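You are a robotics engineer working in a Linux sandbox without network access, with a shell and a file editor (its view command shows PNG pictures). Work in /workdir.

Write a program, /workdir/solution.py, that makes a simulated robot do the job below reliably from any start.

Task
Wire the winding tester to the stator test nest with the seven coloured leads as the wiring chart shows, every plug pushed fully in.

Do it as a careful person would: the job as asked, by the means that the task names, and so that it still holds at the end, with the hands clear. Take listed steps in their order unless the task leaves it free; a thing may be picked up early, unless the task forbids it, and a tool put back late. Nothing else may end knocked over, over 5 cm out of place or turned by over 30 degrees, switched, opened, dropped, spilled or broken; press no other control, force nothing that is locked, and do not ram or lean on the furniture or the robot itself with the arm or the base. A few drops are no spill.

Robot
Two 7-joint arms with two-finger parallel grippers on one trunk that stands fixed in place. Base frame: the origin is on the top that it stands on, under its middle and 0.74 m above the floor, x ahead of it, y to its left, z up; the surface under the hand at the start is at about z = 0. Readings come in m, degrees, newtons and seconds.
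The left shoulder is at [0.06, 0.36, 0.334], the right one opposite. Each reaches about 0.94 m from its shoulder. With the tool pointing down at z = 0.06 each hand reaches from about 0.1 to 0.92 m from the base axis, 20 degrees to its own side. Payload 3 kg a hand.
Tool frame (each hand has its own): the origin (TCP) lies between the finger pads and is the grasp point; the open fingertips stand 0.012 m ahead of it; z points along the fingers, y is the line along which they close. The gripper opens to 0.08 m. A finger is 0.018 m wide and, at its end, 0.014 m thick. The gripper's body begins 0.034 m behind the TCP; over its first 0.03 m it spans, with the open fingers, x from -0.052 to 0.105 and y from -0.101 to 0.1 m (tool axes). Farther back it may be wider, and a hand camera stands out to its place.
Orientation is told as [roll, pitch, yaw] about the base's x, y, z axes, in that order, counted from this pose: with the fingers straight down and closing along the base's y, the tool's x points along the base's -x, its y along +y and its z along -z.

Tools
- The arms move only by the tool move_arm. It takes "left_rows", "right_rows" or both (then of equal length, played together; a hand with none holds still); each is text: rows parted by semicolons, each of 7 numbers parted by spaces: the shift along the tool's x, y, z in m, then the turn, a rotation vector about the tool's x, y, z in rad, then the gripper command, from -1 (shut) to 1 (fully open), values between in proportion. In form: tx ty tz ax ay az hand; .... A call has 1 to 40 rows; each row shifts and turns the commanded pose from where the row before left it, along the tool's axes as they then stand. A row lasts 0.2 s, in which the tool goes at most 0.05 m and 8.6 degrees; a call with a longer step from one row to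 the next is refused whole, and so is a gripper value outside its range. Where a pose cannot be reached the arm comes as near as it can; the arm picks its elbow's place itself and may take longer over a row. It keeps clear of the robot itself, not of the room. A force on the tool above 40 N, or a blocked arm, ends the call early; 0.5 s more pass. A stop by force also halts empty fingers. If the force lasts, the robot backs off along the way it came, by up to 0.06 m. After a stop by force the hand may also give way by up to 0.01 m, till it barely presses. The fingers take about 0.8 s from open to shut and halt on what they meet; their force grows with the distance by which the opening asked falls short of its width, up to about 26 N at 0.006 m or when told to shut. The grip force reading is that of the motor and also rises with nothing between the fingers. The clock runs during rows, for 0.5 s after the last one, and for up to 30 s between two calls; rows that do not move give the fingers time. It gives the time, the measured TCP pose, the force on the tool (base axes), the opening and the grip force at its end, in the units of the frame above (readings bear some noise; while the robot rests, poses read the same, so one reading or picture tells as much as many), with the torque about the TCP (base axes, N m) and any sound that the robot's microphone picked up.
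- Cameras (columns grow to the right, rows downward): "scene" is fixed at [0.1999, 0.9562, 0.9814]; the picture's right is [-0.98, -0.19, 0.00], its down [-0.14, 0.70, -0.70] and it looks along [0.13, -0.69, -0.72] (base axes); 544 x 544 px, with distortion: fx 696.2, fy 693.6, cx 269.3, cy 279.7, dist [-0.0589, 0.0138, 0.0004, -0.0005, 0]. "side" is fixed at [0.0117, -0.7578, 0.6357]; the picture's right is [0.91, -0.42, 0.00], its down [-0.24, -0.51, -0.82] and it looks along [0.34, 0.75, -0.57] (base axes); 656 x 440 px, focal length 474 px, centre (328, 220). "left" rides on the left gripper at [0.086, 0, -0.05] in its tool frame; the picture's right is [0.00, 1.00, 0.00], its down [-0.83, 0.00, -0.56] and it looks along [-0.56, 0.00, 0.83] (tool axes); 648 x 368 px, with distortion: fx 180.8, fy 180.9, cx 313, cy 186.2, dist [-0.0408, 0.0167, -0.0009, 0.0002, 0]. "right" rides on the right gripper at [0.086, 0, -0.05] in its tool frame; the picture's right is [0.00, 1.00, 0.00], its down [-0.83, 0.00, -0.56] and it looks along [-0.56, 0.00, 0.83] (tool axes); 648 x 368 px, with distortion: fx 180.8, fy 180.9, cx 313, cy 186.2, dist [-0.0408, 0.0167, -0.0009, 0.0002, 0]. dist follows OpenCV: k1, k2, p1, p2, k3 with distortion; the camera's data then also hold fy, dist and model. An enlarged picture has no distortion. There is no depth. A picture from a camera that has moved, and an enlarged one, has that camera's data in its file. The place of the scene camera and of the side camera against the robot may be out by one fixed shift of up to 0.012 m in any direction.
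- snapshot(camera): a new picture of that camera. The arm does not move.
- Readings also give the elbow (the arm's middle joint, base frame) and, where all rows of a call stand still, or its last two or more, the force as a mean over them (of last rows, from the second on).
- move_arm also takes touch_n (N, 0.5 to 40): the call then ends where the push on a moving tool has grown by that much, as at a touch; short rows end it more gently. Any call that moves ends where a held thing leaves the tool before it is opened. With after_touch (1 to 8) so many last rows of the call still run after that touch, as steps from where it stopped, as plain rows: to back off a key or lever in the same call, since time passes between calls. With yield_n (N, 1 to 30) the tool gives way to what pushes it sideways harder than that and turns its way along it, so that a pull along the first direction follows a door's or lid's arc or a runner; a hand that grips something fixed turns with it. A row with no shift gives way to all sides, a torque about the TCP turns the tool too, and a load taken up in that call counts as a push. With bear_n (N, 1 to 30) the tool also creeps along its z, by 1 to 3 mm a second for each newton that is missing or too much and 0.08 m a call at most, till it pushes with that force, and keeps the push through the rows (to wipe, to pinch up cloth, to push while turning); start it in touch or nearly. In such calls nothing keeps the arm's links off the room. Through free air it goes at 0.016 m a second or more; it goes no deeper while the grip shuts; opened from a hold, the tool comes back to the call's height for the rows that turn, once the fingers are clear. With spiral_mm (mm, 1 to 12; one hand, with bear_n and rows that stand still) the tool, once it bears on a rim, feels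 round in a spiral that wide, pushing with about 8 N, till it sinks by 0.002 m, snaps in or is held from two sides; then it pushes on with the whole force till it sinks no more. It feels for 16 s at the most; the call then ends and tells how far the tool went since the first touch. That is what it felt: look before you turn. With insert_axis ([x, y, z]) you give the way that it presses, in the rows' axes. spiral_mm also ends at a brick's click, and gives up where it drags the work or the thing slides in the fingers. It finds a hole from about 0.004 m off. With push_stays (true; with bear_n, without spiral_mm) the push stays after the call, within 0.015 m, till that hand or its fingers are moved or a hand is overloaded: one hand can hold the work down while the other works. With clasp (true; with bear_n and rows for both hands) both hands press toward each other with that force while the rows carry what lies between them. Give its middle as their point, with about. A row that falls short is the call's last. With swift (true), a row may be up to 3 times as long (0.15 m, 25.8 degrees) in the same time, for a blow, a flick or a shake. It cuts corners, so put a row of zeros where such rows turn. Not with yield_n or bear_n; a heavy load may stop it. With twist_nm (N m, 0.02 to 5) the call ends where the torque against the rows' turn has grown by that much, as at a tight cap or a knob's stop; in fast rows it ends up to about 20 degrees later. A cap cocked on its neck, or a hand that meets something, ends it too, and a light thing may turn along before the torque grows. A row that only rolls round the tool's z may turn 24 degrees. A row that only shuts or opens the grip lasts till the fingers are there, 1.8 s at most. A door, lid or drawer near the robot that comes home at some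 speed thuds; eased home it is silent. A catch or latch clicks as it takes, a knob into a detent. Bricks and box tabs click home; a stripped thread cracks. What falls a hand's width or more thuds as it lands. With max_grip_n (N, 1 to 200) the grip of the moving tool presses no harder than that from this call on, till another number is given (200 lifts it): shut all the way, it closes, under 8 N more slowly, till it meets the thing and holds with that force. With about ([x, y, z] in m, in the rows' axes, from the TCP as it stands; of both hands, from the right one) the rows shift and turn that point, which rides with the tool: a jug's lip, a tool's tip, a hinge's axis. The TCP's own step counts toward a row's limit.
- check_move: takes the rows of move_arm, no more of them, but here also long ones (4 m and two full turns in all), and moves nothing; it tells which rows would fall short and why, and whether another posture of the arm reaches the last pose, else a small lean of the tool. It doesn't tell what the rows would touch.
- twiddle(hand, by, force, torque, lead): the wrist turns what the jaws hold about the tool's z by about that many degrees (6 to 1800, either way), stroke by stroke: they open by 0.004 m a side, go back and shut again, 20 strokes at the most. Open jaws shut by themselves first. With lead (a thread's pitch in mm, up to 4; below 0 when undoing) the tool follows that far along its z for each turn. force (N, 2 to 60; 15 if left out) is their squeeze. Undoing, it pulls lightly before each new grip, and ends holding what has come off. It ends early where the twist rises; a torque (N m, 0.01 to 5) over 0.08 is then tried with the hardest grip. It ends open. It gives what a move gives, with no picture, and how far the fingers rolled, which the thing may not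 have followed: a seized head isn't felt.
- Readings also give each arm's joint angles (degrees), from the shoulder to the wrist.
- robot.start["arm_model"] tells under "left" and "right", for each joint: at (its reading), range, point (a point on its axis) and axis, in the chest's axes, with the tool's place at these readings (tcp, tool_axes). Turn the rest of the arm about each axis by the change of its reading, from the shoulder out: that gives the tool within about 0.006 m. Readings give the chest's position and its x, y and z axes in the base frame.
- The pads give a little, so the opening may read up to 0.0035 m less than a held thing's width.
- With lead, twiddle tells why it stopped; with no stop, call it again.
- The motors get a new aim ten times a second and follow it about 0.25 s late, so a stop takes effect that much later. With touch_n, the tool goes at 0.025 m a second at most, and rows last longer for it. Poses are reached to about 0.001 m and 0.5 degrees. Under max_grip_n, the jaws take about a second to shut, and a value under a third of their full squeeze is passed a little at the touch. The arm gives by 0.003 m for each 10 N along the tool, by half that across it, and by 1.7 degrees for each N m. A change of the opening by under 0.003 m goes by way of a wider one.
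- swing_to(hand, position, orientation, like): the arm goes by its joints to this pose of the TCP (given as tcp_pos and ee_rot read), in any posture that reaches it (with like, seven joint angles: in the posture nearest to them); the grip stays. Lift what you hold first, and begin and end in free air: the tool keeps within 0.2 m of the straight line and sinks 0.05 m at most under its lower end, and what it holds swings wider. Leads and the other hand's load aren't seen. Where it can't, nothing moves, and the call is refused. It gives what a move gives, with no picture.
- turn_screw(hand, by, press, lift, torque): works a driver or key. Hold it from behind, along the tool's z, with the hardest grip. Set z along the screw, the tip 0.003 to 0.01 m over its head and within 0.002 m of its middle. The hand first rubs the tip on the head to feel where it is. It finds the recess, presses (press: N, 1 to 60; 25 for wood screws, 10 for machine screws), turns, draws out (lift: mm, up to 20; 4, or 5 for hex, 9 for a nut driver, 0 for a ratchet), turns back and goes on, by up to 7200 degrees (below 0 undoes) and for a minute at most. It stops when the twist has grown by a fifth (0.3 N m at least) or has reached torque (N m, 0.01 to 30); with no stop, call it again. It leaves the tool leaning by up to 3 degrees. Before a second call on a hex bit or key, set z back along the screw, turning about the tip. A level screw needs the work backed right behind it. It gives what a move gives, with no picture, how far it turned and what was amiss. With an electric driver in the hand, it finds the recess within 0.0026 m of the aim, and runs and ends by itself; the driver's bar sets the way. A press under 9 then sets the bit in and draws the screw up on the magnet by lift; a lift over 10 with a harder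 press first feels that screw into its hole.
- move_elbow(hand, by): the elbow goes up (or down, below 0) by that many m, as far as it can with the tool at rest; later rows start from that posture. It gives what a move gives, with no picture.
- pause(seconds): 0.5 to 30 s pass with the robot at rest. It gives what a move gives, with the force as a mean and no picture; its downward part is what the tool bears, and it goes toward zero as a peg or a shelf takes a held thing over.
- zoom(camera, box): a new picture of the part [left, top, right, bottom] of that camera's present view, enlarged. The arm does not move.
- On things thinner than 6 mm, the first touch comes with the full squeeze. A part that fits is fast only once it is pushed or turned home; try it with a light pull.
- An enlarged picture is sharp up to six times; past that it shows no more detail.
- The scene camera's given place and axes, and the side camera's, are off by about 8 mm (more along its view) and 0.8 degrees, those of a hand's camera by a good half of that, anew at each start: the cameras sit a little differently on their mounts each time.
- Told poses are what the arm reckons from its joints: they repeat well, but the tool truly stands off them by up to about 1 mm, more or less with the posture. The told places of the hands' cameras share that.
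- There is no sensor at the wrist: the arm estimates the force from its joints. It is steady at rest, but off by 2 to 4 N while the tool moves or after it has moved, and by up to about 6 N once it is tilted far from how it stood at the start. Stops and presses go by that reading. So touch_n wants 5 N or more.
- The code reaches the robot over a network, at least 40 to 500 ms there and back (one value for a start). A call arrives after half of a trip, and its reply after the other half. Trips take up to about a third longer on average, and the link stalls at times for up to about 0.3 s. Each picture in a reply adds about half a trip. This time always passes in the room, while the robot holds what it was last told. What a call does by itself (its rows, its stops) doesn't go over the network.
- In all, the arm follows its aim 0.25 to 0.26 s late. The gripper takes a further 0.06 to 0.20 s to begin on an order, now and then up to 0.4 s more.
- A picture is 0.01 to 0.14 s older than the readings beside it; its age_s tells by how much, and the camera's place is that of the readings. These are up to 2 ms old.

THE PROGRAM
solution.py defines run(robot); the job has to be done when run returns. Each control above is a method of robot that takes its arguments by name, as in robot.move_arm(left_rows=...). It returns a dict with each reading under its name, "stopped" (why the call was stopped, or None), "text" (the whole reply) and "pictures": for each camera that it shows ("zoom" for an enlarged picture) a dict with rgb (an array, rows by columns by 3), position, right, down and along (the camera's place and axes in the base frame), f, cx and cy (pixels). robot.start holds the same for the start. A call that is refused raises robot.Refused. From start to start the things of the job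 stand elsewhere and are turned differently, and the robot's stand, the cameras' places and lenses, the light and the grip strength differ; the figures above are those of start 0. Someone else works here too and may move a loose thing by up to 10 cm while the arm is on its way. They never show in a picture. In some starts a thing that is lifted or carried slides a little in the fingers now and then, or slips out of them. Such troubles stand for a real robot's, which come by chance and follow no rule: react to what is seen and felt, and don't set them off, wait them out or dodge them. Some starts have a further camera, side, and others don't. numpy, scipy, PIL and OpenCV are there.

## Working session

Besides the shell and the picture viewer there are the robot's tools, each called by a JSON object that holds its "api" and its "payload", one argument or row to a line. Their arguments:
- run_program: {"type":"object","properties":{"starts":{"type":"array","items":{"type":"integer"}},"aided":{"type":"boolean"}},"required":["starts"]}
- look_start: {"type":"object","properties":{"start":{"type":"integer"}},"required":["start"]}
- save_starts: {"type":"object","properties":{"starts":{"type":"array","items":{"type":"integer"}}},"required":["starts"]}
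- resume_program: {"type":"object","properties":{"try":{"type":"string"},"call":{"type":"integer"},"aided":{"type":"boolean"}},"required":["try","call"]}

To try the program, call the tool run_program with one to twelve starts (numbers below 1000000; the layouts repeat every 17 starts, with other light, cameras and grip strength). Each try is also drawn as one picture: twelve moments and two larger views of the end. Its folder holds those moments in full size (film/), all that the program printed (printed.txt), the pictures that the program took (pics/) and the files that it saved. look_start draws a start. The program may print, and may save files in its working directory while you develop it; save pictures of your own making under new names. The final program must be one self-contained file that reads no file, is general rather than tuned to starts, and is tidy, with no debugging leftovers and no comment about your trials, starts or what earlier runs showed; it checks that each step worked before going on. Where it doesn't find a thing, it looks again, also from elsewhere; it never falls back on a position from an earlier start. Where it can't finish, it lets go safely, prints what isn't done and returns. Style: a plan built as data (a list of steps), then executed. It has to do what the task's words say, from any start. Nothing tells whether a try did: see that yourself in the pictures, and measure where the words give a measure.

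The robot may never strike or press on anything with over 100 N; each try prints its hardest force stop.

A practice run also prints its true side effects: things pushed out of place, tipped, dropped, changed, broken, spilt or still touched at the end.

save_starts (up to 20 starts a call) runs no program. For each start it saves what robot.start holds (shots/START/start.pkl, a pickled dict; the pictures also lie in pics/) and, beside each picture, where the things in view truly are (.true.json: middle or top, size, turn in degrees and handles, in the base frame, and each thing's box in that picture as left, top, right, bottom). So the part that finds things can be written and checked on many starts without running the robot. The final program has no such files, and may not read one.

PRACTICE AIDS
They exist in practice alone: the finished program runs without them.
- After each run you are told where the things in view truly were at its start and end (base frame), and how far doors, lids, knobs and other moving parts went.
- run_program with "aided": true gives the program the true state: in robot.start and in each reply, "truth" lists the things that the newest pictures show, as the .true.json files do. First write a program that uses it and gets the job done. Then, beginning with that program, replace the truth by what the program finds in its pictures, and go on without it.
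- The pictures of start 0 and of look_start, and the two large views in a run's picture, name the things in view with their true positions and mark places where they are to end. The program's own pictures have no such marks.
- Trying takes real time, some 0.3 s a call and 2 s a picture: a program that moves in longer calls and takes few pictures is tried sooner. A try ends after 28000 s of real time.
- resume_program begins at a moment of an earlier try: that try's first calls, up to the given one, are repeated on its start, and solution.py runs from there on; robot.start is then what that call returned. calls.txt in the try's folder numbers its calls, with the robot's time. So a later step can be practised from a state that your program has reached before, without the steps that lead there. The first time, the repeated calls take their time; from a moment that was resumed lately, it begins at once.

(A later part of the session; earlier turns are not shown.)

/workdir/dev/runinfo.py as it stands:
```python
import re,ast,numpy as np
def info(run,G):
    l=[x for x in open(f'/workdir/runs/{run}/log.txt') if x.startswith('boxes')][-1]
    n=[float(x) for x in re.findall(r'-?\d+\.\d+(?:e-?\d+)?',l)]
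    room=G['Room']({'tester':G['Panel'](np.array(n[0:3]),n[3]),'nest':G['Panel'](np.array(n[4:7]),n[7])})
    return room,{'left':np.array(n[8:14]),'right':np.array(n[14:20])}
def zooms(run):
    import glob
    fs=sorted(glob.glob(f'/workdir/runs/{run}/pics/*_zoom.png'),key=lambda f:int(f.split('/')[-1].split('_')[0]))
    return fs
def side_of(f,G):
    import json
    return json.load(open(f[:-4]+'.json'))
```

View /workdir/pics/m.png

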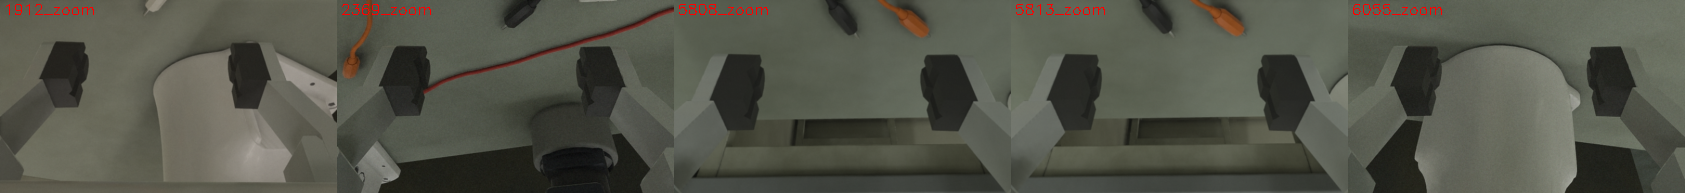

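```bash
cd /workdir; ls; wc -l src/*.py dev/*.py; cat dev/build.sh; cat /tmp/hang.py; cat /tmp/patch.py
```

```text
__pycache__
dev
keep
pics
runs
shots
solution.py
src
start0
  228 src/a_head.py
  157 src/b_hand.py
  107 src/c_room.py
  208 src/d_map.py
  665 src/f_job.py
   45 dev/base.py
   45 dev/dbg.py
   61 dev/exp.py
   25 dev/exp2.py
   25 dev/exp3.py
   34 dev/fake.py
   39 dev/fake2.py
   19 dev/held.py
    5 dev/looks.py
   14 dev/mont.py
   25 dev/off.py
   13 dev/runinfo.py
   17 dev/util.py
 1732 total
#!/bin/bash
# build.sh [final]
cd /workdir
if [ "$1" = final ]; then cat src/*.py | grep -v '#dbg$' > solution.py; else cat src/*.py dev/dbg.py > solution.py; fi
python3 -m py_compile solution.py && wc -l solution.py
import sys,ast; sys.path.insert(0,'/workdir/dev')
from off import *
import runinfo
n=0
for run in ['011_start%d'%s for s in (1,6,11,10,13,5)]:
    fs=runinfo.zooms(run); ls=[ast.literal_eval(l) for l in open(f'/workdir/runs/{run}/looks.txt')]
    runs=[]
    for l in open(f'/workdir/runs/{run}/log.txt'):
        if l.startswith('=='): col=l.split()[2 if 'spread' in l else 1]
        if l.startswith('shift'): cur=float(l.split(')')[-1].split()[0])
        if l.startswith('hover'): cur=0
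        if l.startswith('shed'): runs.append((cur,col))
    for f,(r,c) in zip([f for f,l in zip(fs,ls) if l[0]=='shed'],runs):
        if r<0.046: continue
        n+=1; s=hanging_side(view(f,opening=0.056),c)
        if s: print(f[9:],r,s,c)
print(n)
for run in ('016_start10','017_start10'): print([hanging_side(view(f),'blue') for f in runinfo.zooms(run)])
import re
def sub(path, old, new):
    s = open(path).read()
    assert s.count(old) == 1, (path, s.count(old), old)
    open(path, 'w').write(s.replace(old, new))
def method(path, name, new):
    s = open(path).read()
    m = re.search(r'    def %s\(.*?(?=\n    def |\n    # ---|\n\n\n)' % name, s, re.S)
    assert m, name
    tail = '\n' if m.group(0).endswith('\n') else ''
    open(path, 'w').write(s[:m.start()] + new.strip('\n') + tail + s[m.end():])
J, H, M, R = '/workdir/src/f_job.py', '/workdir/src/b_hand.py', '/workdir/src/d_map.py', '/workdir/src/c_room.py'
```

```bash
cd /workdir; cat src/a_head.py src/b_hand.py
```

```text
"""Wire the winding tester to the stator test nest with the seven coloured leads."""
from dataclasses import dataclass, replace
from itertools import islice, product

import cv2
import numpy as np
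from scipy import ndimage
from scipy.optimize import least_squares
from scipy.spatial.transform import Rotation

# The wiring chart (lead, tester socket, nest socket) and the socket labels from left to right.
CHART = [
    ("red", "A", "U1"),
    ("yellow", "B", "V1"),
    ("blue", "C", "W1"),
    ("white", "D", "U2"),
    ("black", "E", "V2"),
    ("orange", "F", "W2"),
    ("green", "EARTH", "FRAME"),
]
LABELS = {
    "tester": ["A", "B", "C", "D", "E", "F", "EARTH"],
    "nest": ["U1", "V1", "W1", "FRAME", "W2", "U2", "V2"],
}
COLOURS = [row[0] for row in CHART]

# Sizes of the things, in metres.
SOCKET_PITCH, SOCKET_HEIGHT, COLLAR_RADIUS = 0.032, 0.045, 0.0088
BOX_HALF_WIDTH, BOX_HEIGHT = 0.125, {"tester": 0.100, "nest": 0.086}
PLUG_RADIUS, PIN_LENGTH, BODY_LENGTH, PLUG_LENGTH, CABLE_LENGTH = 0.0065, 0.014, 0.032, 0.046, 0.48
LEAD_LENGTH = CABLE_LENGTH + 2 * PLUG_LENGTH

UP, LEVEL = np.array([0.0, 0.0, 1.0]), np.array([1.0, 1.0, 0.0])


class Trouble(Exception):
    """A step did not work out."""


def label(colour, box):
    """The label of the socket that the chart gives a lead on a box."""
    return CHART[COLOURS.index(colour)][1 if box == "tester" else 2]


def heading(yaw):
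    """The level unit vector at a yaw in degrees."""
    return np.stack([np.cos(np.radians(yaw)), np.sin(np.radians(yaw)), np.zeros_like(yaw, float)], -1)


def bearing(vector):
    """The yaw in degrees of a vector."""
    return np.degrees(np.arctan2(vector[..., 1], vector[..., 0]))


def wrap(angle):
    return (angle + 180.0) % 360.0 - 180.0


def ramp(value, low, high):
    """0 at `low`, rising evenly to 1 at `high`."""
    return np.clip((value - low) / (high - low), 0, 1)


def turn(roll, pitch, yaw):
    return Rotation.from_euler("xyz", [roll, pitch, yaw], degrees=True).as_matrix()


# ---------------------------------------------------------------- cameras

class View:
    """An enlarged hand-camera picture; `mount` is that camera's shift and turn on its mount."""

    def __init__(self, picture, mount, tool, opening):
        self.picture, self.tool, self.opening = picture, tool, opening
        self.rgb = np.asarray(picture["rgb"], np.float32)
        self.f = picture["f"]
        self.centre = np.array([picture["cx"], picture["cy"]]) - 0.5
        self.set_mount(mount)

    def set_mount(self, mount):
        told = np.array([self.picture[k] for k in ("right", "down", "along")], float).T
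        self.axes = told @ Rotation.from_rotvec(mount[3:]).as_matrix()
        self.position = np.asarray(self.picture["position"], float) + told @ mount[:3]

    def project(self, points):
        local = (np.asarray(points) - self.position) @ self.axes
        return self.f * local[..., :2] / np.maximum(local[..., 2:], 1e-6) + self.centre

    def sees(self, points, margin=1.0):
        pixels = self.project(points)
        size = np.array(self.rgb.shape[1::-1]) - 1
        return np.all((pixels >= margin) & (pixels <= size - margin), axis=-1)

    def behind_hand(self, points):
        """Whether the camera's own fingers or palm may hide the points."""
        eye, ray = (self.position - self.tool.at) @ self.tool.axes, (points - self.position) @ self.tool.axes
        _, y, z = np.moveaxis(eye + ray * ((0.009 - eye[0]) / np.minimum(ray[..., :1], -1e-6)), -1, 0)
        aside = abs(y) - self.opening / 2
        return (z < -0.026) | ((z < 0.0145) & (aside > -0.002 - 0.1 * self.opening) & (aside < 0.018 - np.minimum(z, 0)))

    def sample(self, points, image=None):
        """Picture values at a two-dimensional array of points in space."""
        pixels = np.clip(self.project(points), -9, 9999).astype(np.float32)
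        return cv2.remap(self.rgb if image is None else image, pixels, None, cv2.INTER_LINEAR,
                         borderMode=cv2.BORDER_REPLICATE)


# ---------------------------------------------------------------- the two socket panels

# The mix of the colour channels in which a collar is darker than either panel.
COLLAR_CONTRAST = np.array([0, 1.4, -0.4], np.float32)


@dataclass
class Panel:
    """A row of seven sockets: the middle one's mouth and the yaw of the way in."""
    middle: np.ndarray
    yaw: float

    @property
    def inward(self):
        return heading(self.yaw)

    @property
    def left(self):
        return heading(self.yaw + 90)

    def socket(self, index):
        return self.middle + np.multiply.outer(3 - np.asarray(index), self.left) * SOCKET_PITCH


def find_rows(view):
    """Roughly place the two likeliest rows of seven dark collars in the picture, as (score, panel)."""
    step = 0.002
    xs, ys = np.arange(0.28, 0.64, step), np.arange(-0.65, 0.65, step)
    grid = np.stack([*np.meshgrid(xs, ys, indexing="ij"), np.full((len(xs), len(ys)), SOCKET_HEIGHT)], -1)
    logs = np.log(cv2.GaussianBlur(view.rgb, (0, 0), 0.8) + 4) @ COLLAR_CONTRAST
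    rays = [np.array([0, np.cos(a), np.sin(a)]) for a in np.radians([0, 45, 135, 180, 225, 270, 315])]
    rim = np.min([view.sample(grid + 0.012 * ray, logs) - view.sample(grid + 0.0058 * ray, logs) for ray in rays], 0)
    collar = ndimage.maximum_filter(np.tanh(np.maximum(rim / 0.25, -0.2)) * view.sees(grid), (3, 1))
    yaws, found = np.arange(-24.0, 24.1, 1.5), []
    rows = np.array([np.mean([np.roll(collar, np.rint(k * SOCKET_PITCH / step * heading(yaw + 90)[:2]).astype(int), (0, 1))
                              for k in range(-3, 4)], axis=0) for yaw in yaws])
    while len(found) < 2 and rows.max() > 0.25:
        best = np.unravel_index(rows.argmax(), rows.shape)
        found.append((rows[best], Panel(grid[best[1:]], yaws[best[0]])))
        rows[:, np.linalg.norm(grid - grid[best[1:]], axis=-1) < 0.21] = 0
    return found


def whole_row(view, panel):
    """The panel centred on its seven collars if just so many show in a row, else None."""
    indices = [index for index, _ in sight_sockets(view, panel, 0.008, range(-2, 9))]
    firsts = [first for first in indices if set(range(first, first + 7)) <= set(indices)]
    return Panel(panel.socket(firsts[0] + 3), panel.yaw) if len(firsts) == 1 else None


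def greenness(view, panel):
    """How green the panel is between its collars."""
    return np.median(np.log(view.sample(panel.socket(np.arange(0.5, 6))[None]) + 4) @ [-0.5, 1, -0.5])


def find_collar(view, panel, guess, reach):
    """The middle of the collar within `reach` of `guess`, on the panel's plane, or None."""
    step = 0.0003
    half = int((COLLAR_RADIUS + reach + 0.002) / step)
    span = np.arange(-half, half + 1) * step
    grid = guess + span[None, :, None] * panel.left + span[:, None, None] * UP
    patch = cv2.GaussianBlur(np.log(view.sample(grid) + 4) @ COLLAR_CONTRAST, (0, 0), 1.5)
    gx, gy = (cv2.Sobel(patch, cv2.CV_32F, *d) / 8 * view.sees(grid, 3) for d in ((1, 0), (0, 1)))
    angles = np.linspace(0, 2 * np.pi, 48, endpoint=False)
    rays, radius, n = np.stack([np.cos(angles), np.sin(angles)], 1), COLLAR_RADIUS / step, int(reach / step)
    votes = np.zeros((2 * n + 1, 2 * n + 1))
    for (c, s), (u, v) in zip(rays, np.rint(rays * radius).astype(int) + half):
        window = np.s_[v - n:v + n + 1, u - n:u + n + 1]
        votes += np.clip(gx[window] * c + gy[window] * s - abs(gy[window] * c - gx[window] * s), 0, 0.04)
    middle = np.array(np.unravel_index(votes.argmax(), votes.shape)[::-1]) + half - n
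    offsets = np.arange(-5.5, 4.6, 0.25)
    at = middle + rays[:, None] * (radius + offsets)[:, None]
    slope = sum(ndimage.map_coordinates(g, [at[..., 1], at[..., 0]], order=1) * rays[:, k:k + 1]
                for k, g in enumerate((gx, gy)))
    weight = np.maximum(slope - 0.6 * slope.max(1, keepdims=True), 0) + 1e-9
    edge, strong = weight @ offsets / weight.sum(1), slope.max(1) > 0.014
    good, ring = strong & (abs(edge - np.median(edge)) < 2.5), np.c_[rays, np.ones(len(rays))]
    for _ in range(3):
        if good.sum() < 30:
            return None
        fit = np.linalg.lstsq(ring[good], edge[good], rcond=None)[0]
        good = strong & (abs(edge - ring @ fit) < 1.3)
    u, v = (middle + fit[:2] - half) * step
    return guess + u * panel.left + v * UP


def sight_sockets(view, panel, reach, indices=range(7)):
    """The sockets that show in the picture, as (index, pixel) pairs."""
    sights = []
    for index in indices:
        if view.sees(panel.socket(index), 6):
            middle = find_collar(view, panel, panel.socket(index), reach)
            if middle is not None:
                sights.append((index, view.project(middle)))
    return sights


def adjust(sightings, panels):
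    """Fit both panels and both camera mounts to (side, view, box, sights) records.

    Returns the panels, the mounts and the typical misfit in metres.
    """
    def unpack(x):
        fitted = {box: Panel(panels[box].middle * LEVEL + [x[k], x[k + 1], SOCKET_HEIGHT + x[6]],
                             panels[box].yaw + np.degrees(x[k + 2])) for box, k in (("tester", 0), ("nest", 3))}
        return fitted, {"left": x[7:13], "right": x[13:19]}

    def misfits(x):
        fitted, mounts = unpack(x)
        out = []
        for side, view, box, sights in sightings:
            view.set_mount(mounts[side])
            points = fitted[box].socket([index for index, _ in sights])
            depth = (points - view.position) @ view.axes[:, 2:]
            out.append(((view.project(points) - [pixel for _, pixel in sights]) * depth / view.f).ravel())
        return np.concatenate(out)

    spread = np.array([0.05, 0.05, 0.3] * 2 + [0.0005] + ([0.003] * 3 + [0.006] * 3) * 2)
    x = least_squares(lambda x: np.r_[misfits(x) / 0.0007, x / spread], np.zeros(19), x_scale=spread,
                      loss="soft_l1", f_scale=1.5).x
    return *unpack(x), float(np.sqrt(np.mean(misfits(x) ** 2)))


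# ---------------------------------------------------------------- arms

TOOL_DOWN = np.diag([-1.0, 1.0, -1.0])
SHOULDER = {"left": np.array([0.06, 0.36, 0.334]), "right": np.array([0.06, -0.36, 0.334])}
SIGN = {"left": 1, "right": -1}
OTHER = {"left": "right", "right": "left"}
FULL_OPENING = 0.08


@dataclass
class Pose:
    """A tool pose; a negative pitch points the fingers ahead, along the yaw."""
    at: np.ndarray
    yaw: float = 0.0
    pitch: float = 0.0
    roll: float = 0.0

    def __post_init__(self):
        self.at = np.array(self.at, float)

    @property
    def axes(self):
        return turn(self.roll, self.pitch, self.yaw) @ TOOL_DOWN

    def moved(self, shift):
        return replace(self, at=self.at + shift)

    def at_height(self, z):
        return replace(self, at=[self.at[0], self.at[1], z])

    def steps_to(self, goal, step, angle):
        """The poses on the straight way to the goal, at most `step` and `angle` apart."""
        angles = np.array([self.yaw, self.pitch, self.roll])
        swing = [goal.yaw, goal.pitch, goal.roll] - angles
        count = int(max(np.linalg.norm(goal.at - self.at) / step, np.linalg.norm(swing) / angle)) + 1
        return [Pose(self.at + share * (goal.at - self.at), *angles + share * swing)
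                for share in np.arange(1, count + 1) / count]


class Hand:
    """One arm with its gripper and camera."""

    def __init__(self, robot, side):
        self.robot, self.side, self.sign = robot, side, SIGN[side]
        self.reply, self.camera = robot.start, robot.start["pictures"][side]
        self.mount = np.zeros(6)
        self.opening = FULL_OPENING
        tool = self.pose
        self.lens_axes = tool.axes.T @ np.array([self.camera[k] for k in ("right", "down", "along")], float).T
        self.lens_place = tool.axes.T @ (self.camera["position"] - tool.at)

    def read(self, name):
        return np.array(self.reply[f"{self.side}_{name}"], float)

    @property
    def pose(self):
        roll, pitch, yaw = self.read("ee_rot")
        return self.unwound(Pose(self.read("tcp_pos"), yaw, pitch, roll))

    def wrist(self, pose):
        """The wrist's distance from the shoulder, and the yaw in the middle of the last joint's range."""
        wrist = pose.at - 0.207 * pose.axes[:, 2] - SHOULDER[self.side]
        return np.linalg.norm(wrist), bearing(wrist) - 45 * self.sign

    def unwound(self, pose):
        """The same pose, its yaw shifted by whole turns to lie within the last joint's range."""
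        middle = self.wrist(pose)[1]
        return replace(pose, yaw=middle + wrap(pose.yaw - middle))

    def strain(self, pose):
        """0 for a pose in the middle of the arm's range, 1 and more for one at its ends."""
        distance, middle = self.wrist(pose)
        return max((0.42 - distance) / 0.14, (distance - 0.66) / 0.115, (abs(wrap(pose.yaw - middle)) - 100) / 52, 0)

    def steps(self, path, step, angle):
        """The first pose of the path and the poses on its way through the others."""
        poses = [self.unwound(path[0])]
        for goal in path[1:]:
            poses += poses[-1].steps_to(self.unwound(goal), step, angle)
        return poses

    def rows(self, path, step, angle):
        """The rows that take the tool from where it is along the path."""
        poses, grip = self.steps([self.pose, *path], step, angle), 2 * self.opening / FULL_OPENING - 1
        rows = [[*now.axes.T @ (then.at - now.at), *Rotation.from_matrix(now.axes.T @ then.axes).as_rotvec(), grip]
                for now, then in zip(poses, poses[1:])]
        return [" ".join(f"{value:.6f}" for value in row) for row in rows]

    def can(self, *path):
        """Whether the arm can follow the path, as far as its joints and the robot's own body go."""
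        try:
            reply = self.robot.check_move(**{f"{self.side}_rows": ";".join(self.rows(path, 0.2, 40))})
        except self.robot.Refused:
            return False
        if "fall short" in reply["text"]: log("cannot", reply["text"][:150], path[-1])  #dbg
        return "fall short" not in reply["text"]

    def play(self, rows, **options):
        """Run the rows; returns why the arm stopped early, or None."""
        for first in range(0, len(rows), 40):
            self.reply = self.robot.move_arm(**{f"{self.side}_rows": ";".join(rows[first:first + 40])}, **options)
            if self.reply["stopped"]:
                return self.reply["stopped"]
        return None

    def move(self, *path, step=0.045, angle=7.5, **options):
        """Follow the path as far as it goes."""
        return self.play(self.rows(path, step, angle), **options)

    def go(self, *path, **options):
        """Follow the path to its end."""
        stopped, pose = self.move(*path, **options), self.pose
        if stopped or np.linalg.norm(pose.at - path[-1].at) > 0.012 or abs(wrap(pose.yaw - path[-1].yaw)) > 3:
            log("short", pose, path[-1], self.read("joint angles"))  #dbg
            raise Trouble(f"the {self.side} arm stopped: {stopped or 'out of reach'}")

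    def swing(self, goal):
        """To a pose in free air by the joints, which brings the elbow up and untwists the wrist."""
        middle = self.wrist(goal)[1] + 45 * self.sign
        like = [-middle, 0, 0, 130, 0, 50 + goal.pitch, self.unwound(goal).yaw - middle]
        try:
            self.reply = self.robot.swing_to(hand=self.side, position=list(goal.at), like=like,
                                             orientation=[goal.roll, goal.pitch, goal.yaw])
        except self.robot.Refused:
            log("swing refused")  #dbg
            self.go(goal)
        if np.linalg.norm(self.pose.at - goal.at) > 0.012:
            raise Trouble(f"the {self.side} arm stopped: {self.reply['stopped']}")

    def grip(self, opening):
        self.opening = opening
        self.move(self.pose)
        return float(self.read("width"))

    def release_pressing(self, shift, opening):
        """Open while pressing on by `shift`, so that the fingers cannot draw the thing back."""
        goal = self.pose.moved(shift)
        rows = self.rows([goal, goal, goal], 0.0015, 5)
        self.opening = opening
        if self.play(rows + self.rows([self.pose], 1, 5)):
            self.grip(opening)

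    def look(self, target, zoom):
        """An enlarged picture with the target as near its middle as the camera's field allows."""
        pose, camera = self.pose, self.camera
        ray = (pose.axes.T @ (target - pose.at) - self.lens_place) @ self.lens_axes
        ray = ray[:2] / max(ray[2], 1e-3)
        size = np.array(camera["rgb"].shape[1::-1])
        half = size / zoom / 2
        middle = np.clip(camera["f"] * ray + [camera["cx"], camera["cy"]], half, size - half)
        box = [int(round(value)) for value in (*(middle - half), *(middle + half))]
        reply = self.robot.zoom(camera=self.side, box=box)
        self.truth = reply.get("truth", [])  #dbg
        log_look(self, target)  #dbg
        return View(reply["pictures"]["zoom"], self.mount, pose, float(self.read("width")))
```

```bash
cd /workdir; cat src/c_room.py src/d_map.py
```

```text
# ---------------------------------------------------------------- what the hands must keep clear of

def box_points(xs, ys, zs, spacing=0.012):
    """Points on the faces of a box."""
    spans = [np.linspace(low, high, int((high - low) / spacing) + 2) for low, high in (xs, ys, zs)]
    points = np.stack(np.meshgrid(*spans), -1).reshape(-1, 3)
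    return points[((points == points.min(0)) | (points == points.max(0))).any(1)]


# The hand in its tool's axes: palm, the block before it, camera, wrist and fingers.
HAND_POINTS = np.concatenate([
    box_points((-0.021, 0.021), (-0.103, 0.103), (-0.110, -0.034)),
    box_points((-0.052, -0.028), (-0.019, 0.019), (-0.085, -0.045)),
    box_points((0.078, 0.110), (-0.016, 0.016), (-0.087, -0.052)),
    box_points((-0.044, 0.044), (-0.09, 0.09), (-0.17, -0.115), 0.03),
    box_points((-0.009, 0.009), (-0.028, 0.028), (-0.034, 0.012)),
])


@dataclass
class Solid:
    """An upright block on the bench, its half sizes grown by `radius` all round."""
    middle: np.ndarray
    yaw: float
    half: tuple
    top: float
    radius: float = 0.0

    def distance(self, points):
        local = (points - self.middle) @ heading(self.yaw + np.array([0, 90])).T
        aside = np.linalg.norm(np.maximum(abs(local) - self.half, 0), axis=-1) - self.radius
        return np.hypot(np.maximum(aside, 0), np.maximum(points[..., 2] - self.top, 0))

    def outline(self, z):
        angles = np.arange(11.25, 360, 22.5)
        corners = np.sign(heading(angles)[:, :2]) * self.half @ heading(self.yaw + np.array([0, 90]))
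        return self.middle * LEVEL + corners + self.radius * heading(self.yaw + angles) + z * UP


# The robot's mast with its bracket, and the arms' feet with the berth that the arms keep from them.
ROBOT_SOLIDS = [Solid(np.array([-0.06, 0, 0]), 0, (0.145, 0.035), 0.13), Solid(np.array([-0.03, 0, 0]), 0, (0, 0), 2, 0.06),
                *(Solid(shoulder, 0, (0, 0), 0.45, 0.105) for shoulder in SHOULDER.values())]


class Room:
    """The two boxes, the plugs that are in, and the robot's own feet."""

    def __init__(self, panels, connected=()):
        self.panels = panels
        self.filled = set(product(connected, LABELS))
        self.front = Panel((panels["tester"].middle + panels["nest"].middle) / 2 * LEVEL,
                           (panels["tester"].yaw + panels["nest"].yaw) / 2)
        self.boxes = [Solid(panel.middle + 0.08 * panel.inward, panel.yaw, (0.08, BOX_HALF_WIDTH), BOX_HEIGHT[box])
                      for box, panel in panels.items()]
        self.stator = Solid(panels["nest"].middle + 0.075 * panels["nest"].inward, 0, (0, 0), 0.152, 0.056)
        self.behind = Solid(self.place(0.625, 0), self.front.yaw, (0.5, 1), 0.4)

    def place(self, depth, aside, z=0.0):
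        """The point so far behind the panels' line and to the left of its middle."""
        return (self.front.middle + np.multiply.outer(depth, self.front.inward)
                + np.multiply.outer(aside, self.front.left) + z * UP)

    def depth(self, points):
        return (points - self.front.middle) @ self.front.inward

    def aside(self, points):
        return (points - self.front.middle) @ self.front.left

    def socket(self, colour, box):
        return self.panels[box].socket(LABELS[box].index(label(colour, box)))

    def open_boxes(self, colour):
        return [box for box in LABELS if (colour, box) not in self.filled]

    def anchor(self, colour):
        """Where the cable leaves the lead's one plug that is in, or None."""
        for box in LABELS:
            if (colour, box) in self.filled:
                return self.socket(colour, box) - PLUG_LENGTH * self.panels[box].inward
        return None

    def plugs(self, length):
        return [Solid(self.socket(colour, box) - length / 2 * self.panels[box].inward, self.panels[box].yaw,
                      (length / 2, PLUG_RADIUS), SOCKET_HEIGHT + PLUG_RADIUS) for colour, box in sorted(self.filled)]

    def hiders(self):
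        """The corner points of each thing that hides bench or could be taken for a loose lead."""
        blocks = [*self.boxes, *(replace(box, middle=box.middle + 0.004 * heading(box.yaw), top=0.01,
                                         half=(0.078, BOX_HALF_WIDTH + 0.018)) for box in self.boxes),
                  replace(ROBOT_SOLIDS[0], top=0.02),
                  *(Solid(shoulder - [0.1, 0, 0], 0, (0.095, 0.005), 0.02, 0.088) for shoulder in SHOULDER.values())]
        return ([np.r_[block.outline(0.004), block.outline(block.top)] for block in blocks]
                + [np.r_[plug.outline(plug.top - 2 * PLUG_RADIUS), plug.outline(plug.top)]
                   for plug in self.plugs(BODY_LENGTH + 0.006)])

    def distance(self, points):
        """From each point to the nearest obstacle."""
        solids = [*self.boxes, self.stator, self.behind, *ROBOT_SOLIDS]
        if self.depth(points).max() > -0.12:
            solids += self.plugs(PLUG_LENGTH + 0.012)
        return np.min([solid.distance(points) for solid in solids], axis=0)

    def clearance(self, *poses):
        """The hand's least distance from an obstacle in these poses."""
        return self.distance(np.array([pose.at + HAND_POINTS @ pose.axes.T for pose in poses])).min()


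# ---------------------------------------------------------------- the leads on the bench

TRACE_STEP = 0.008


@dataclass
class Plug:
    """A plug: the middle of the face that the pin stands on, and the way the pin points."""
    colour: str
    face: np.ndarray
    yaw: float
    score: float = 1.0

    def point(self, ahead):
        return self.face + ahead * heading(self.yaw)


def lead_colours(rgb, bench):
    """How surely each pixel shows each lead colour (0 to 1), judged against the bare bench."""
    logs = np.log(rgb + 6) - np.log(bench + 6)
    light = logs.mean(-1)
    warm, green = logs[..., 0] - logs[..., 2], logs[..., 1] - (logs[..., 0] + logs[..., 2]) / 2
    chroma, hue = np.hypot(warm, 1.15 * green), np.degrees(np.arctan2(1.15 * green, warm))
    hues = {"red": (-75, -14), "orange": (-14, 13), "yellow": (13, 60), "green": (70, 155), "blue": (158, 225)}
    shares = {name: ramp(chroma, *((0.14, 0.32) if name == "green" else (0.2, 0.5))) * ((hue - low) % 360 < high - low)
              for name, (low, high) in hues.items()}
    plain = ramp(chroma, 0.45, 0.3) * (1 - shares["green"])
    shares["white"] = ramp(light, 0.08, 0.26) * plain
    shares["black"] = ramp(-light - 0.8 * warm, 0.32, 0.56) * plain
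    return {name: share.astype(np.float32) for name, share in shares.items()}


def disc(width):
    """A round kernel about so many cells wide."""
    return cv2.getStructuringElement(cv2.MORPH_ELLIPSE, (int(width) | 1,) * 2)


def plug_gap(view, panel, socket, colour):
    """How far the rear of a plug seen from above stands out beyond its place; None for an empty socket."""
    step = 0.0002
    backs = np.arange(0.014, 0.056, step)

    def strip(*asides):
        asides = np.outer([-0.001, 0.001], asides).reshape(-1, 1)
        return view.sample(socket - backs[:, None, None] * panel.inward + asides * panel.left)

    rims, bench = strip(3.5, 3.9, 4.3, 4.7, 5.1), np.median(strip(12, 14, 16, 18, 20)[backs > 0.025], axis=(0, 1))
    own = lead_colours(rims, bench)[colour].mean(1)
    if own[backs < 0.028].mean() < 0.35:
        return None
    edge = np.linalg.norm(ndimage.gaussian_filter1d(rims, 1.5, axis=0, order=1), axis=-1).mean(1)
    edge *= np.maximum(np.roll(own, 8) - np.roll(own, -8), 0) * (abs(backs - 0.04) < 0.0095)
    weight = np.maximum(edge - 0.6 * edge.max(), 0) + 1e-9
    return weight @ backs / weight.sum() - BODY_LENGTH - 0.002


def hanging_side(view, colour):
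    """The side (1 or -1 along the tool's y) on which a cable hangs on the open fingers, or 0.

    So near the camera it shows as thick as a plug on the bench, and much longer.
    """
    pixels = np.stack(np.meshgrid(*map(np.arange, view.rgb.shape[1::-1])), -1)
    rays = np.dstack([(pixels - view.centre) / view.f, np.ones(pixels.shape[:2])]) @ view.axes.T
    clear = ~view.behind_hand(view.position + rays)
    shares = lead_colours(view.rgb, np.median(view.rgb[clear], axis=0))
    for name in sorted({colour, "red", "orange", "yellow", "blue"}):
        share = (shares[name] * clear > 0.5).astype(np.uint8)
        thick, broad = (cv2.morphologyEx(share, cv2.MORPH_OPEN, disc(view.f * size)) for size in (0.036, 0.16))
        for outline in cv2.findContours(thick & ~cv2.dilate(broad, disc(view.f * 0.1)), cv2.RETR_LIST, cv2.CHAIN_APPROX_NONE)[0]:
            if cv2.minEnclosingCircle(outline)[1] > 0.135 * view.f:
                return 1 if outline[..., 0].mean() > view.project(view.tool.at)[0] else -1
    return 0


def bare_bench(rgb, seen, step):
    """The colour of the bench without the leads at each place, shadows included."""
    size, stride = seen.shape[::-1], max(1, round(0.003 / step))
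    rgb, seen = rgb[::stride, ::stride], seen[::stride, ::stride]
    tint = np.log(rgb + 6) - np.log(np.median(rgb[seen], axis=0) + 6)
    use = seen & (np.ptp(tint, axis=-1) < 0.2)
    for _ in range(2):
        nearest = ndimage.distance_transform_edt(~use, return_distances=False, return_indices=True)
        smooth = cv2.medianBlur(np.clip(rgb[tuple(nearest)], 0, 255).astype(np.uint8), 15).astype(np.float32)
        use = use & (abs(np.log((rgb + 6) / (smooth + 6)).mean(-1)) < 0.12)
    return cv2.resize(cv2.blur(smooth, (3, 3)), size)


class Map:
    """A patch of the bench as seen from above, put together from hand-camera pictures."""

    def __init__(self, views, room, middle, half, step):
        self.views, self.low, self.step = views, middle[:2] - half, step
        xs, ys = (self.low[k] + np.arange(0, 2 * half[k], step) for k in (0, 1))
        self.grid = np.stack([*np.meshgrid(xs, ys, indexing="ij"), np.full((len(xs), len(ys)), PLUG_RADIUS)], -1)
        self.shares = {colour: np.zeros(self.grid.shape[:2], np.float32) for colour in COLOURS}
        self.rgb = np.zeros(self.grid.shape, np.float32)  #dbg
        nearest = np.full(self.grid.shape[:2], np.inf)
        for view in views:
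            hidden = np.zeros(nearest.shape, np.uint8)
            for corners in room.hiders():
                cells = np.rint((self.flatten(corners, view)[:, :2] - self.low) / step)[:, ::-1].astype(np.int32)
                cv2.fillConvexPoly(hidden, cv2.convexHull(cells), 1)
            seen = (hidden == 0) & view.sees(self.grid) & ~view.behind_hand(self.grid)
            if seen.mean() < 0.05:
                raise Trouble("the camera does not show the bench")
            rgb, distance = view.sample(self.grid), np.linalg.norm(self.grid - view.position, axis=-1)
            better = seen & (distance < nearest)
            nearest[better] = distance[better]
            self.rgb[better] = rgb[better]  #dbg
            for colour, share in lead_colours(rgb, bare_bench(rgb, seen, step)).items():
                self.shares[colour][better] = share[better]
        self.seen = np.isfinite(nearest)
        self.clutter = np.max(list(self.shares.values()), axis=0)
        # The glossy top of a black plug can be as light as the bench.
        black = self.shares["black"]
        black += np.maximum(cv2.morphologyEx(black, cv2.MORPH_CLOSE, disc(0.007 / step)) - self.clutter, 0)
        self.clutter = np.maximum(self.clutter, black)

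    def flatten(self, points, view=None):
        """Where points above the bench show on the map."""
        view = view or min(self.views, key=lambda view: np.linalg.norm(view.position - points))
        rays = points - view.position
        return view.position + rays * (PLUG_RADIUS - view.position[2]) / np.minimum(rays[..., 2:], -0.01)

    def others(self, colour):
        """Where there is anything but that lead or bare bench."""
        rest = np.max([share for name, share in self.shares.items() if name != colour], axis=0)
        width = 2 * int(0.0015 / self.step) + 1
        rest *= 1 - cv2.dilate(self.shares[colour], np.ones((width, width), np.uint8))
        return np.maximum(ramp(rest, 0.3, 0.7), 0.3 * ~self.seen).astype(np.float32)

    def bulky(self, colour):
        """Where there is something thicker than a cable, but for that lead."""
        return np.max([cv2.morphologyEx(share, cv2.MORPH_OPEN, disc(0.0075 / self.step))
                       for name, share in self.shares.items() if name != colour], axis=0)

    def at(self, image, points):
        cells = np.moveaxis((np.asarray(points)[..., :2] - self.low) / self.step, -1, 0)
        return ndimage.map_coordinates(image, cells, order=1)

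    def mean(self, image, places, yaws, ahead, aside):
        """The mean over a grid, given in mm, that is laid at each place and yaw."""
        along, across = (heading(np.atleast_1d(yaws) + a)[:, None, None] / 1000 for a in (0, 90))
        offsets = np.asarray(ahead)[:, None, None] * along + np.asarray(aside)[None, :, None] * across
        return self.at(image, np.atleast_2d(places)[:, None, None] + offsets).mean((1, 2))

    def plug_scores(self, colour, covered, middles, yaws):
        """How like a plug the map looks about the middles of plug bodies with these yaws."""
        own, along = self.shares[colour], range(-14, 15, 4)

        def mean(image, ahead, aside):
            return self.mean(image, middles, yaws, ahead, aside)

        body = np.minimum(mean(covered, along, [-4.5, -2.5]), mean(covered, along, [2.5, 4.5]))
        return (body * np.minimum(1, 2 * mean(own, along, [-3, 0, 3]))
                - 0.5 * mean(own, along, [-10.5, -9, 9, 10.5])
                - 0.5 * mean(own, [19.5, 22, 25, 32, 36, 40], [-4, -2.5, 2.5, 4])
                + 0.2 * (mean(covered, [13, 15], [-4, 0, 4]) - mean(own, [17.5, 19], [-4, 4]) - 1)
                + 0.4 * (mean(covered, [-20, -23, -26, -29, -32, -36], [-1, 0, 1]) - 1))

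    def plugs(self, colour, most):
        """The likeliest plugs of a colour, the best first."""
        width = int(0.009 / self.step) | 1
        solid = cv2.blur(self.shares[colour], (width, width))
        stride = max(1, round(0.003 / self.step))
        places = self.grid[::stride, ::stride][solid[::stride, ::stride] > 0.6]
        places = places[np.argsort(-self.at(solid, places))[:1200]]
        if not len(places):
            return []
        yaws, covered = np.arange(0, 360, 12.0), np.maximum(self.shares[colour], 0.45 * self.clutter)
        places, yaws = np.repeat(places, len(yaws), 0), np.tile(yaws, len(places))
        scores, found = self.plug_scores(colour, covered, places, yaws), []
        while len(found) < most and scores.max() > 0.25:
            place, yaw = places[scores.argmax()], yaws[scores.argmax()]
            for scale in (1.0, 0.5, 0.25):
                dx, dy, da = (a.ravel() * scale for a in np.mgrid[-2:3, -2:3, -2:3])
                near, turns = place + np.stack([dx, dy, 0 * dx], 1) * 0.0012, yaw + 3 * da
                fine = self.plug_scores(colour, covered, near, turns)
                weight = np.exp((fine - fine.max()) / 0.01)
                place, yaw = weight @ near / weight.sum(), weight @ turns / weight.sum()
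            found.append(Plug(colour, place + BODY_LENGTH / 2 * heading(yaw), wrap(yaw), float(fine.max())))
            scores[np.linalg.norm(places - place + 0.008 * heading(yaw), axis=1) < 0.024] = -1
        return sorted((plug for plug in found if plug.score > 0.45), key=lambda plug: -plug.score)

    def trace(self, colour, start, yaw):
        """A cable's course from a point and direction on, in even steps, for as far as it shows."""
        own = cv2.dilate(self.shares[colour], np.ones((3, 3), np.uint8))
        worth = np.maximum(np.maximum(own, 0.4 * self.clutter), 0.35 * ~self.seen) - 0.5
        turns = np.array([-30, -20, -12, -6, 0, 6, 12, 20, 30.0])
        paths, yaws, sums = (start * LEVEL)[None, None], np.array([yaw]), np.zeros(1)
        best, best_sum = paths[0], 0.0
        for _ in range(int(CABLE_LENGTH / TRACE_STEP)):
            yaws = (yaws[:, None] + turns).ravel()
            paths, way = np.repeat(paths, len(turns), 0), TRACE_STEP * heading(yaws)
            gain = sum(self.at(worth, paths[:, -1] + share * way) for share in (0.33, 0.67, 1)) / 3
            sums = (sums[:, None] - 0.2 * (turns / 30) ** 2).ravel() + gain
            paths = np.concatenate([paths, (paths[:, -1] + way)[:, None]], 1)
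            order = np.argsort(-sums)
            cells = np.rint(np.c_[paths[order, -1] / 0.002, yaws[order] / 15])
            keep = order[np.sort(np.unique(cells, axis=0, return_index=True)[1])[:60]]
            paths, yaws, sums = paths[keep], yaws[keep], sums[keep]
            if sums[0] > best_sum:
                best, best_sum = paths[0], sums[0]
            elif sums[0] < best_sum - 3:
                break
        return best
```

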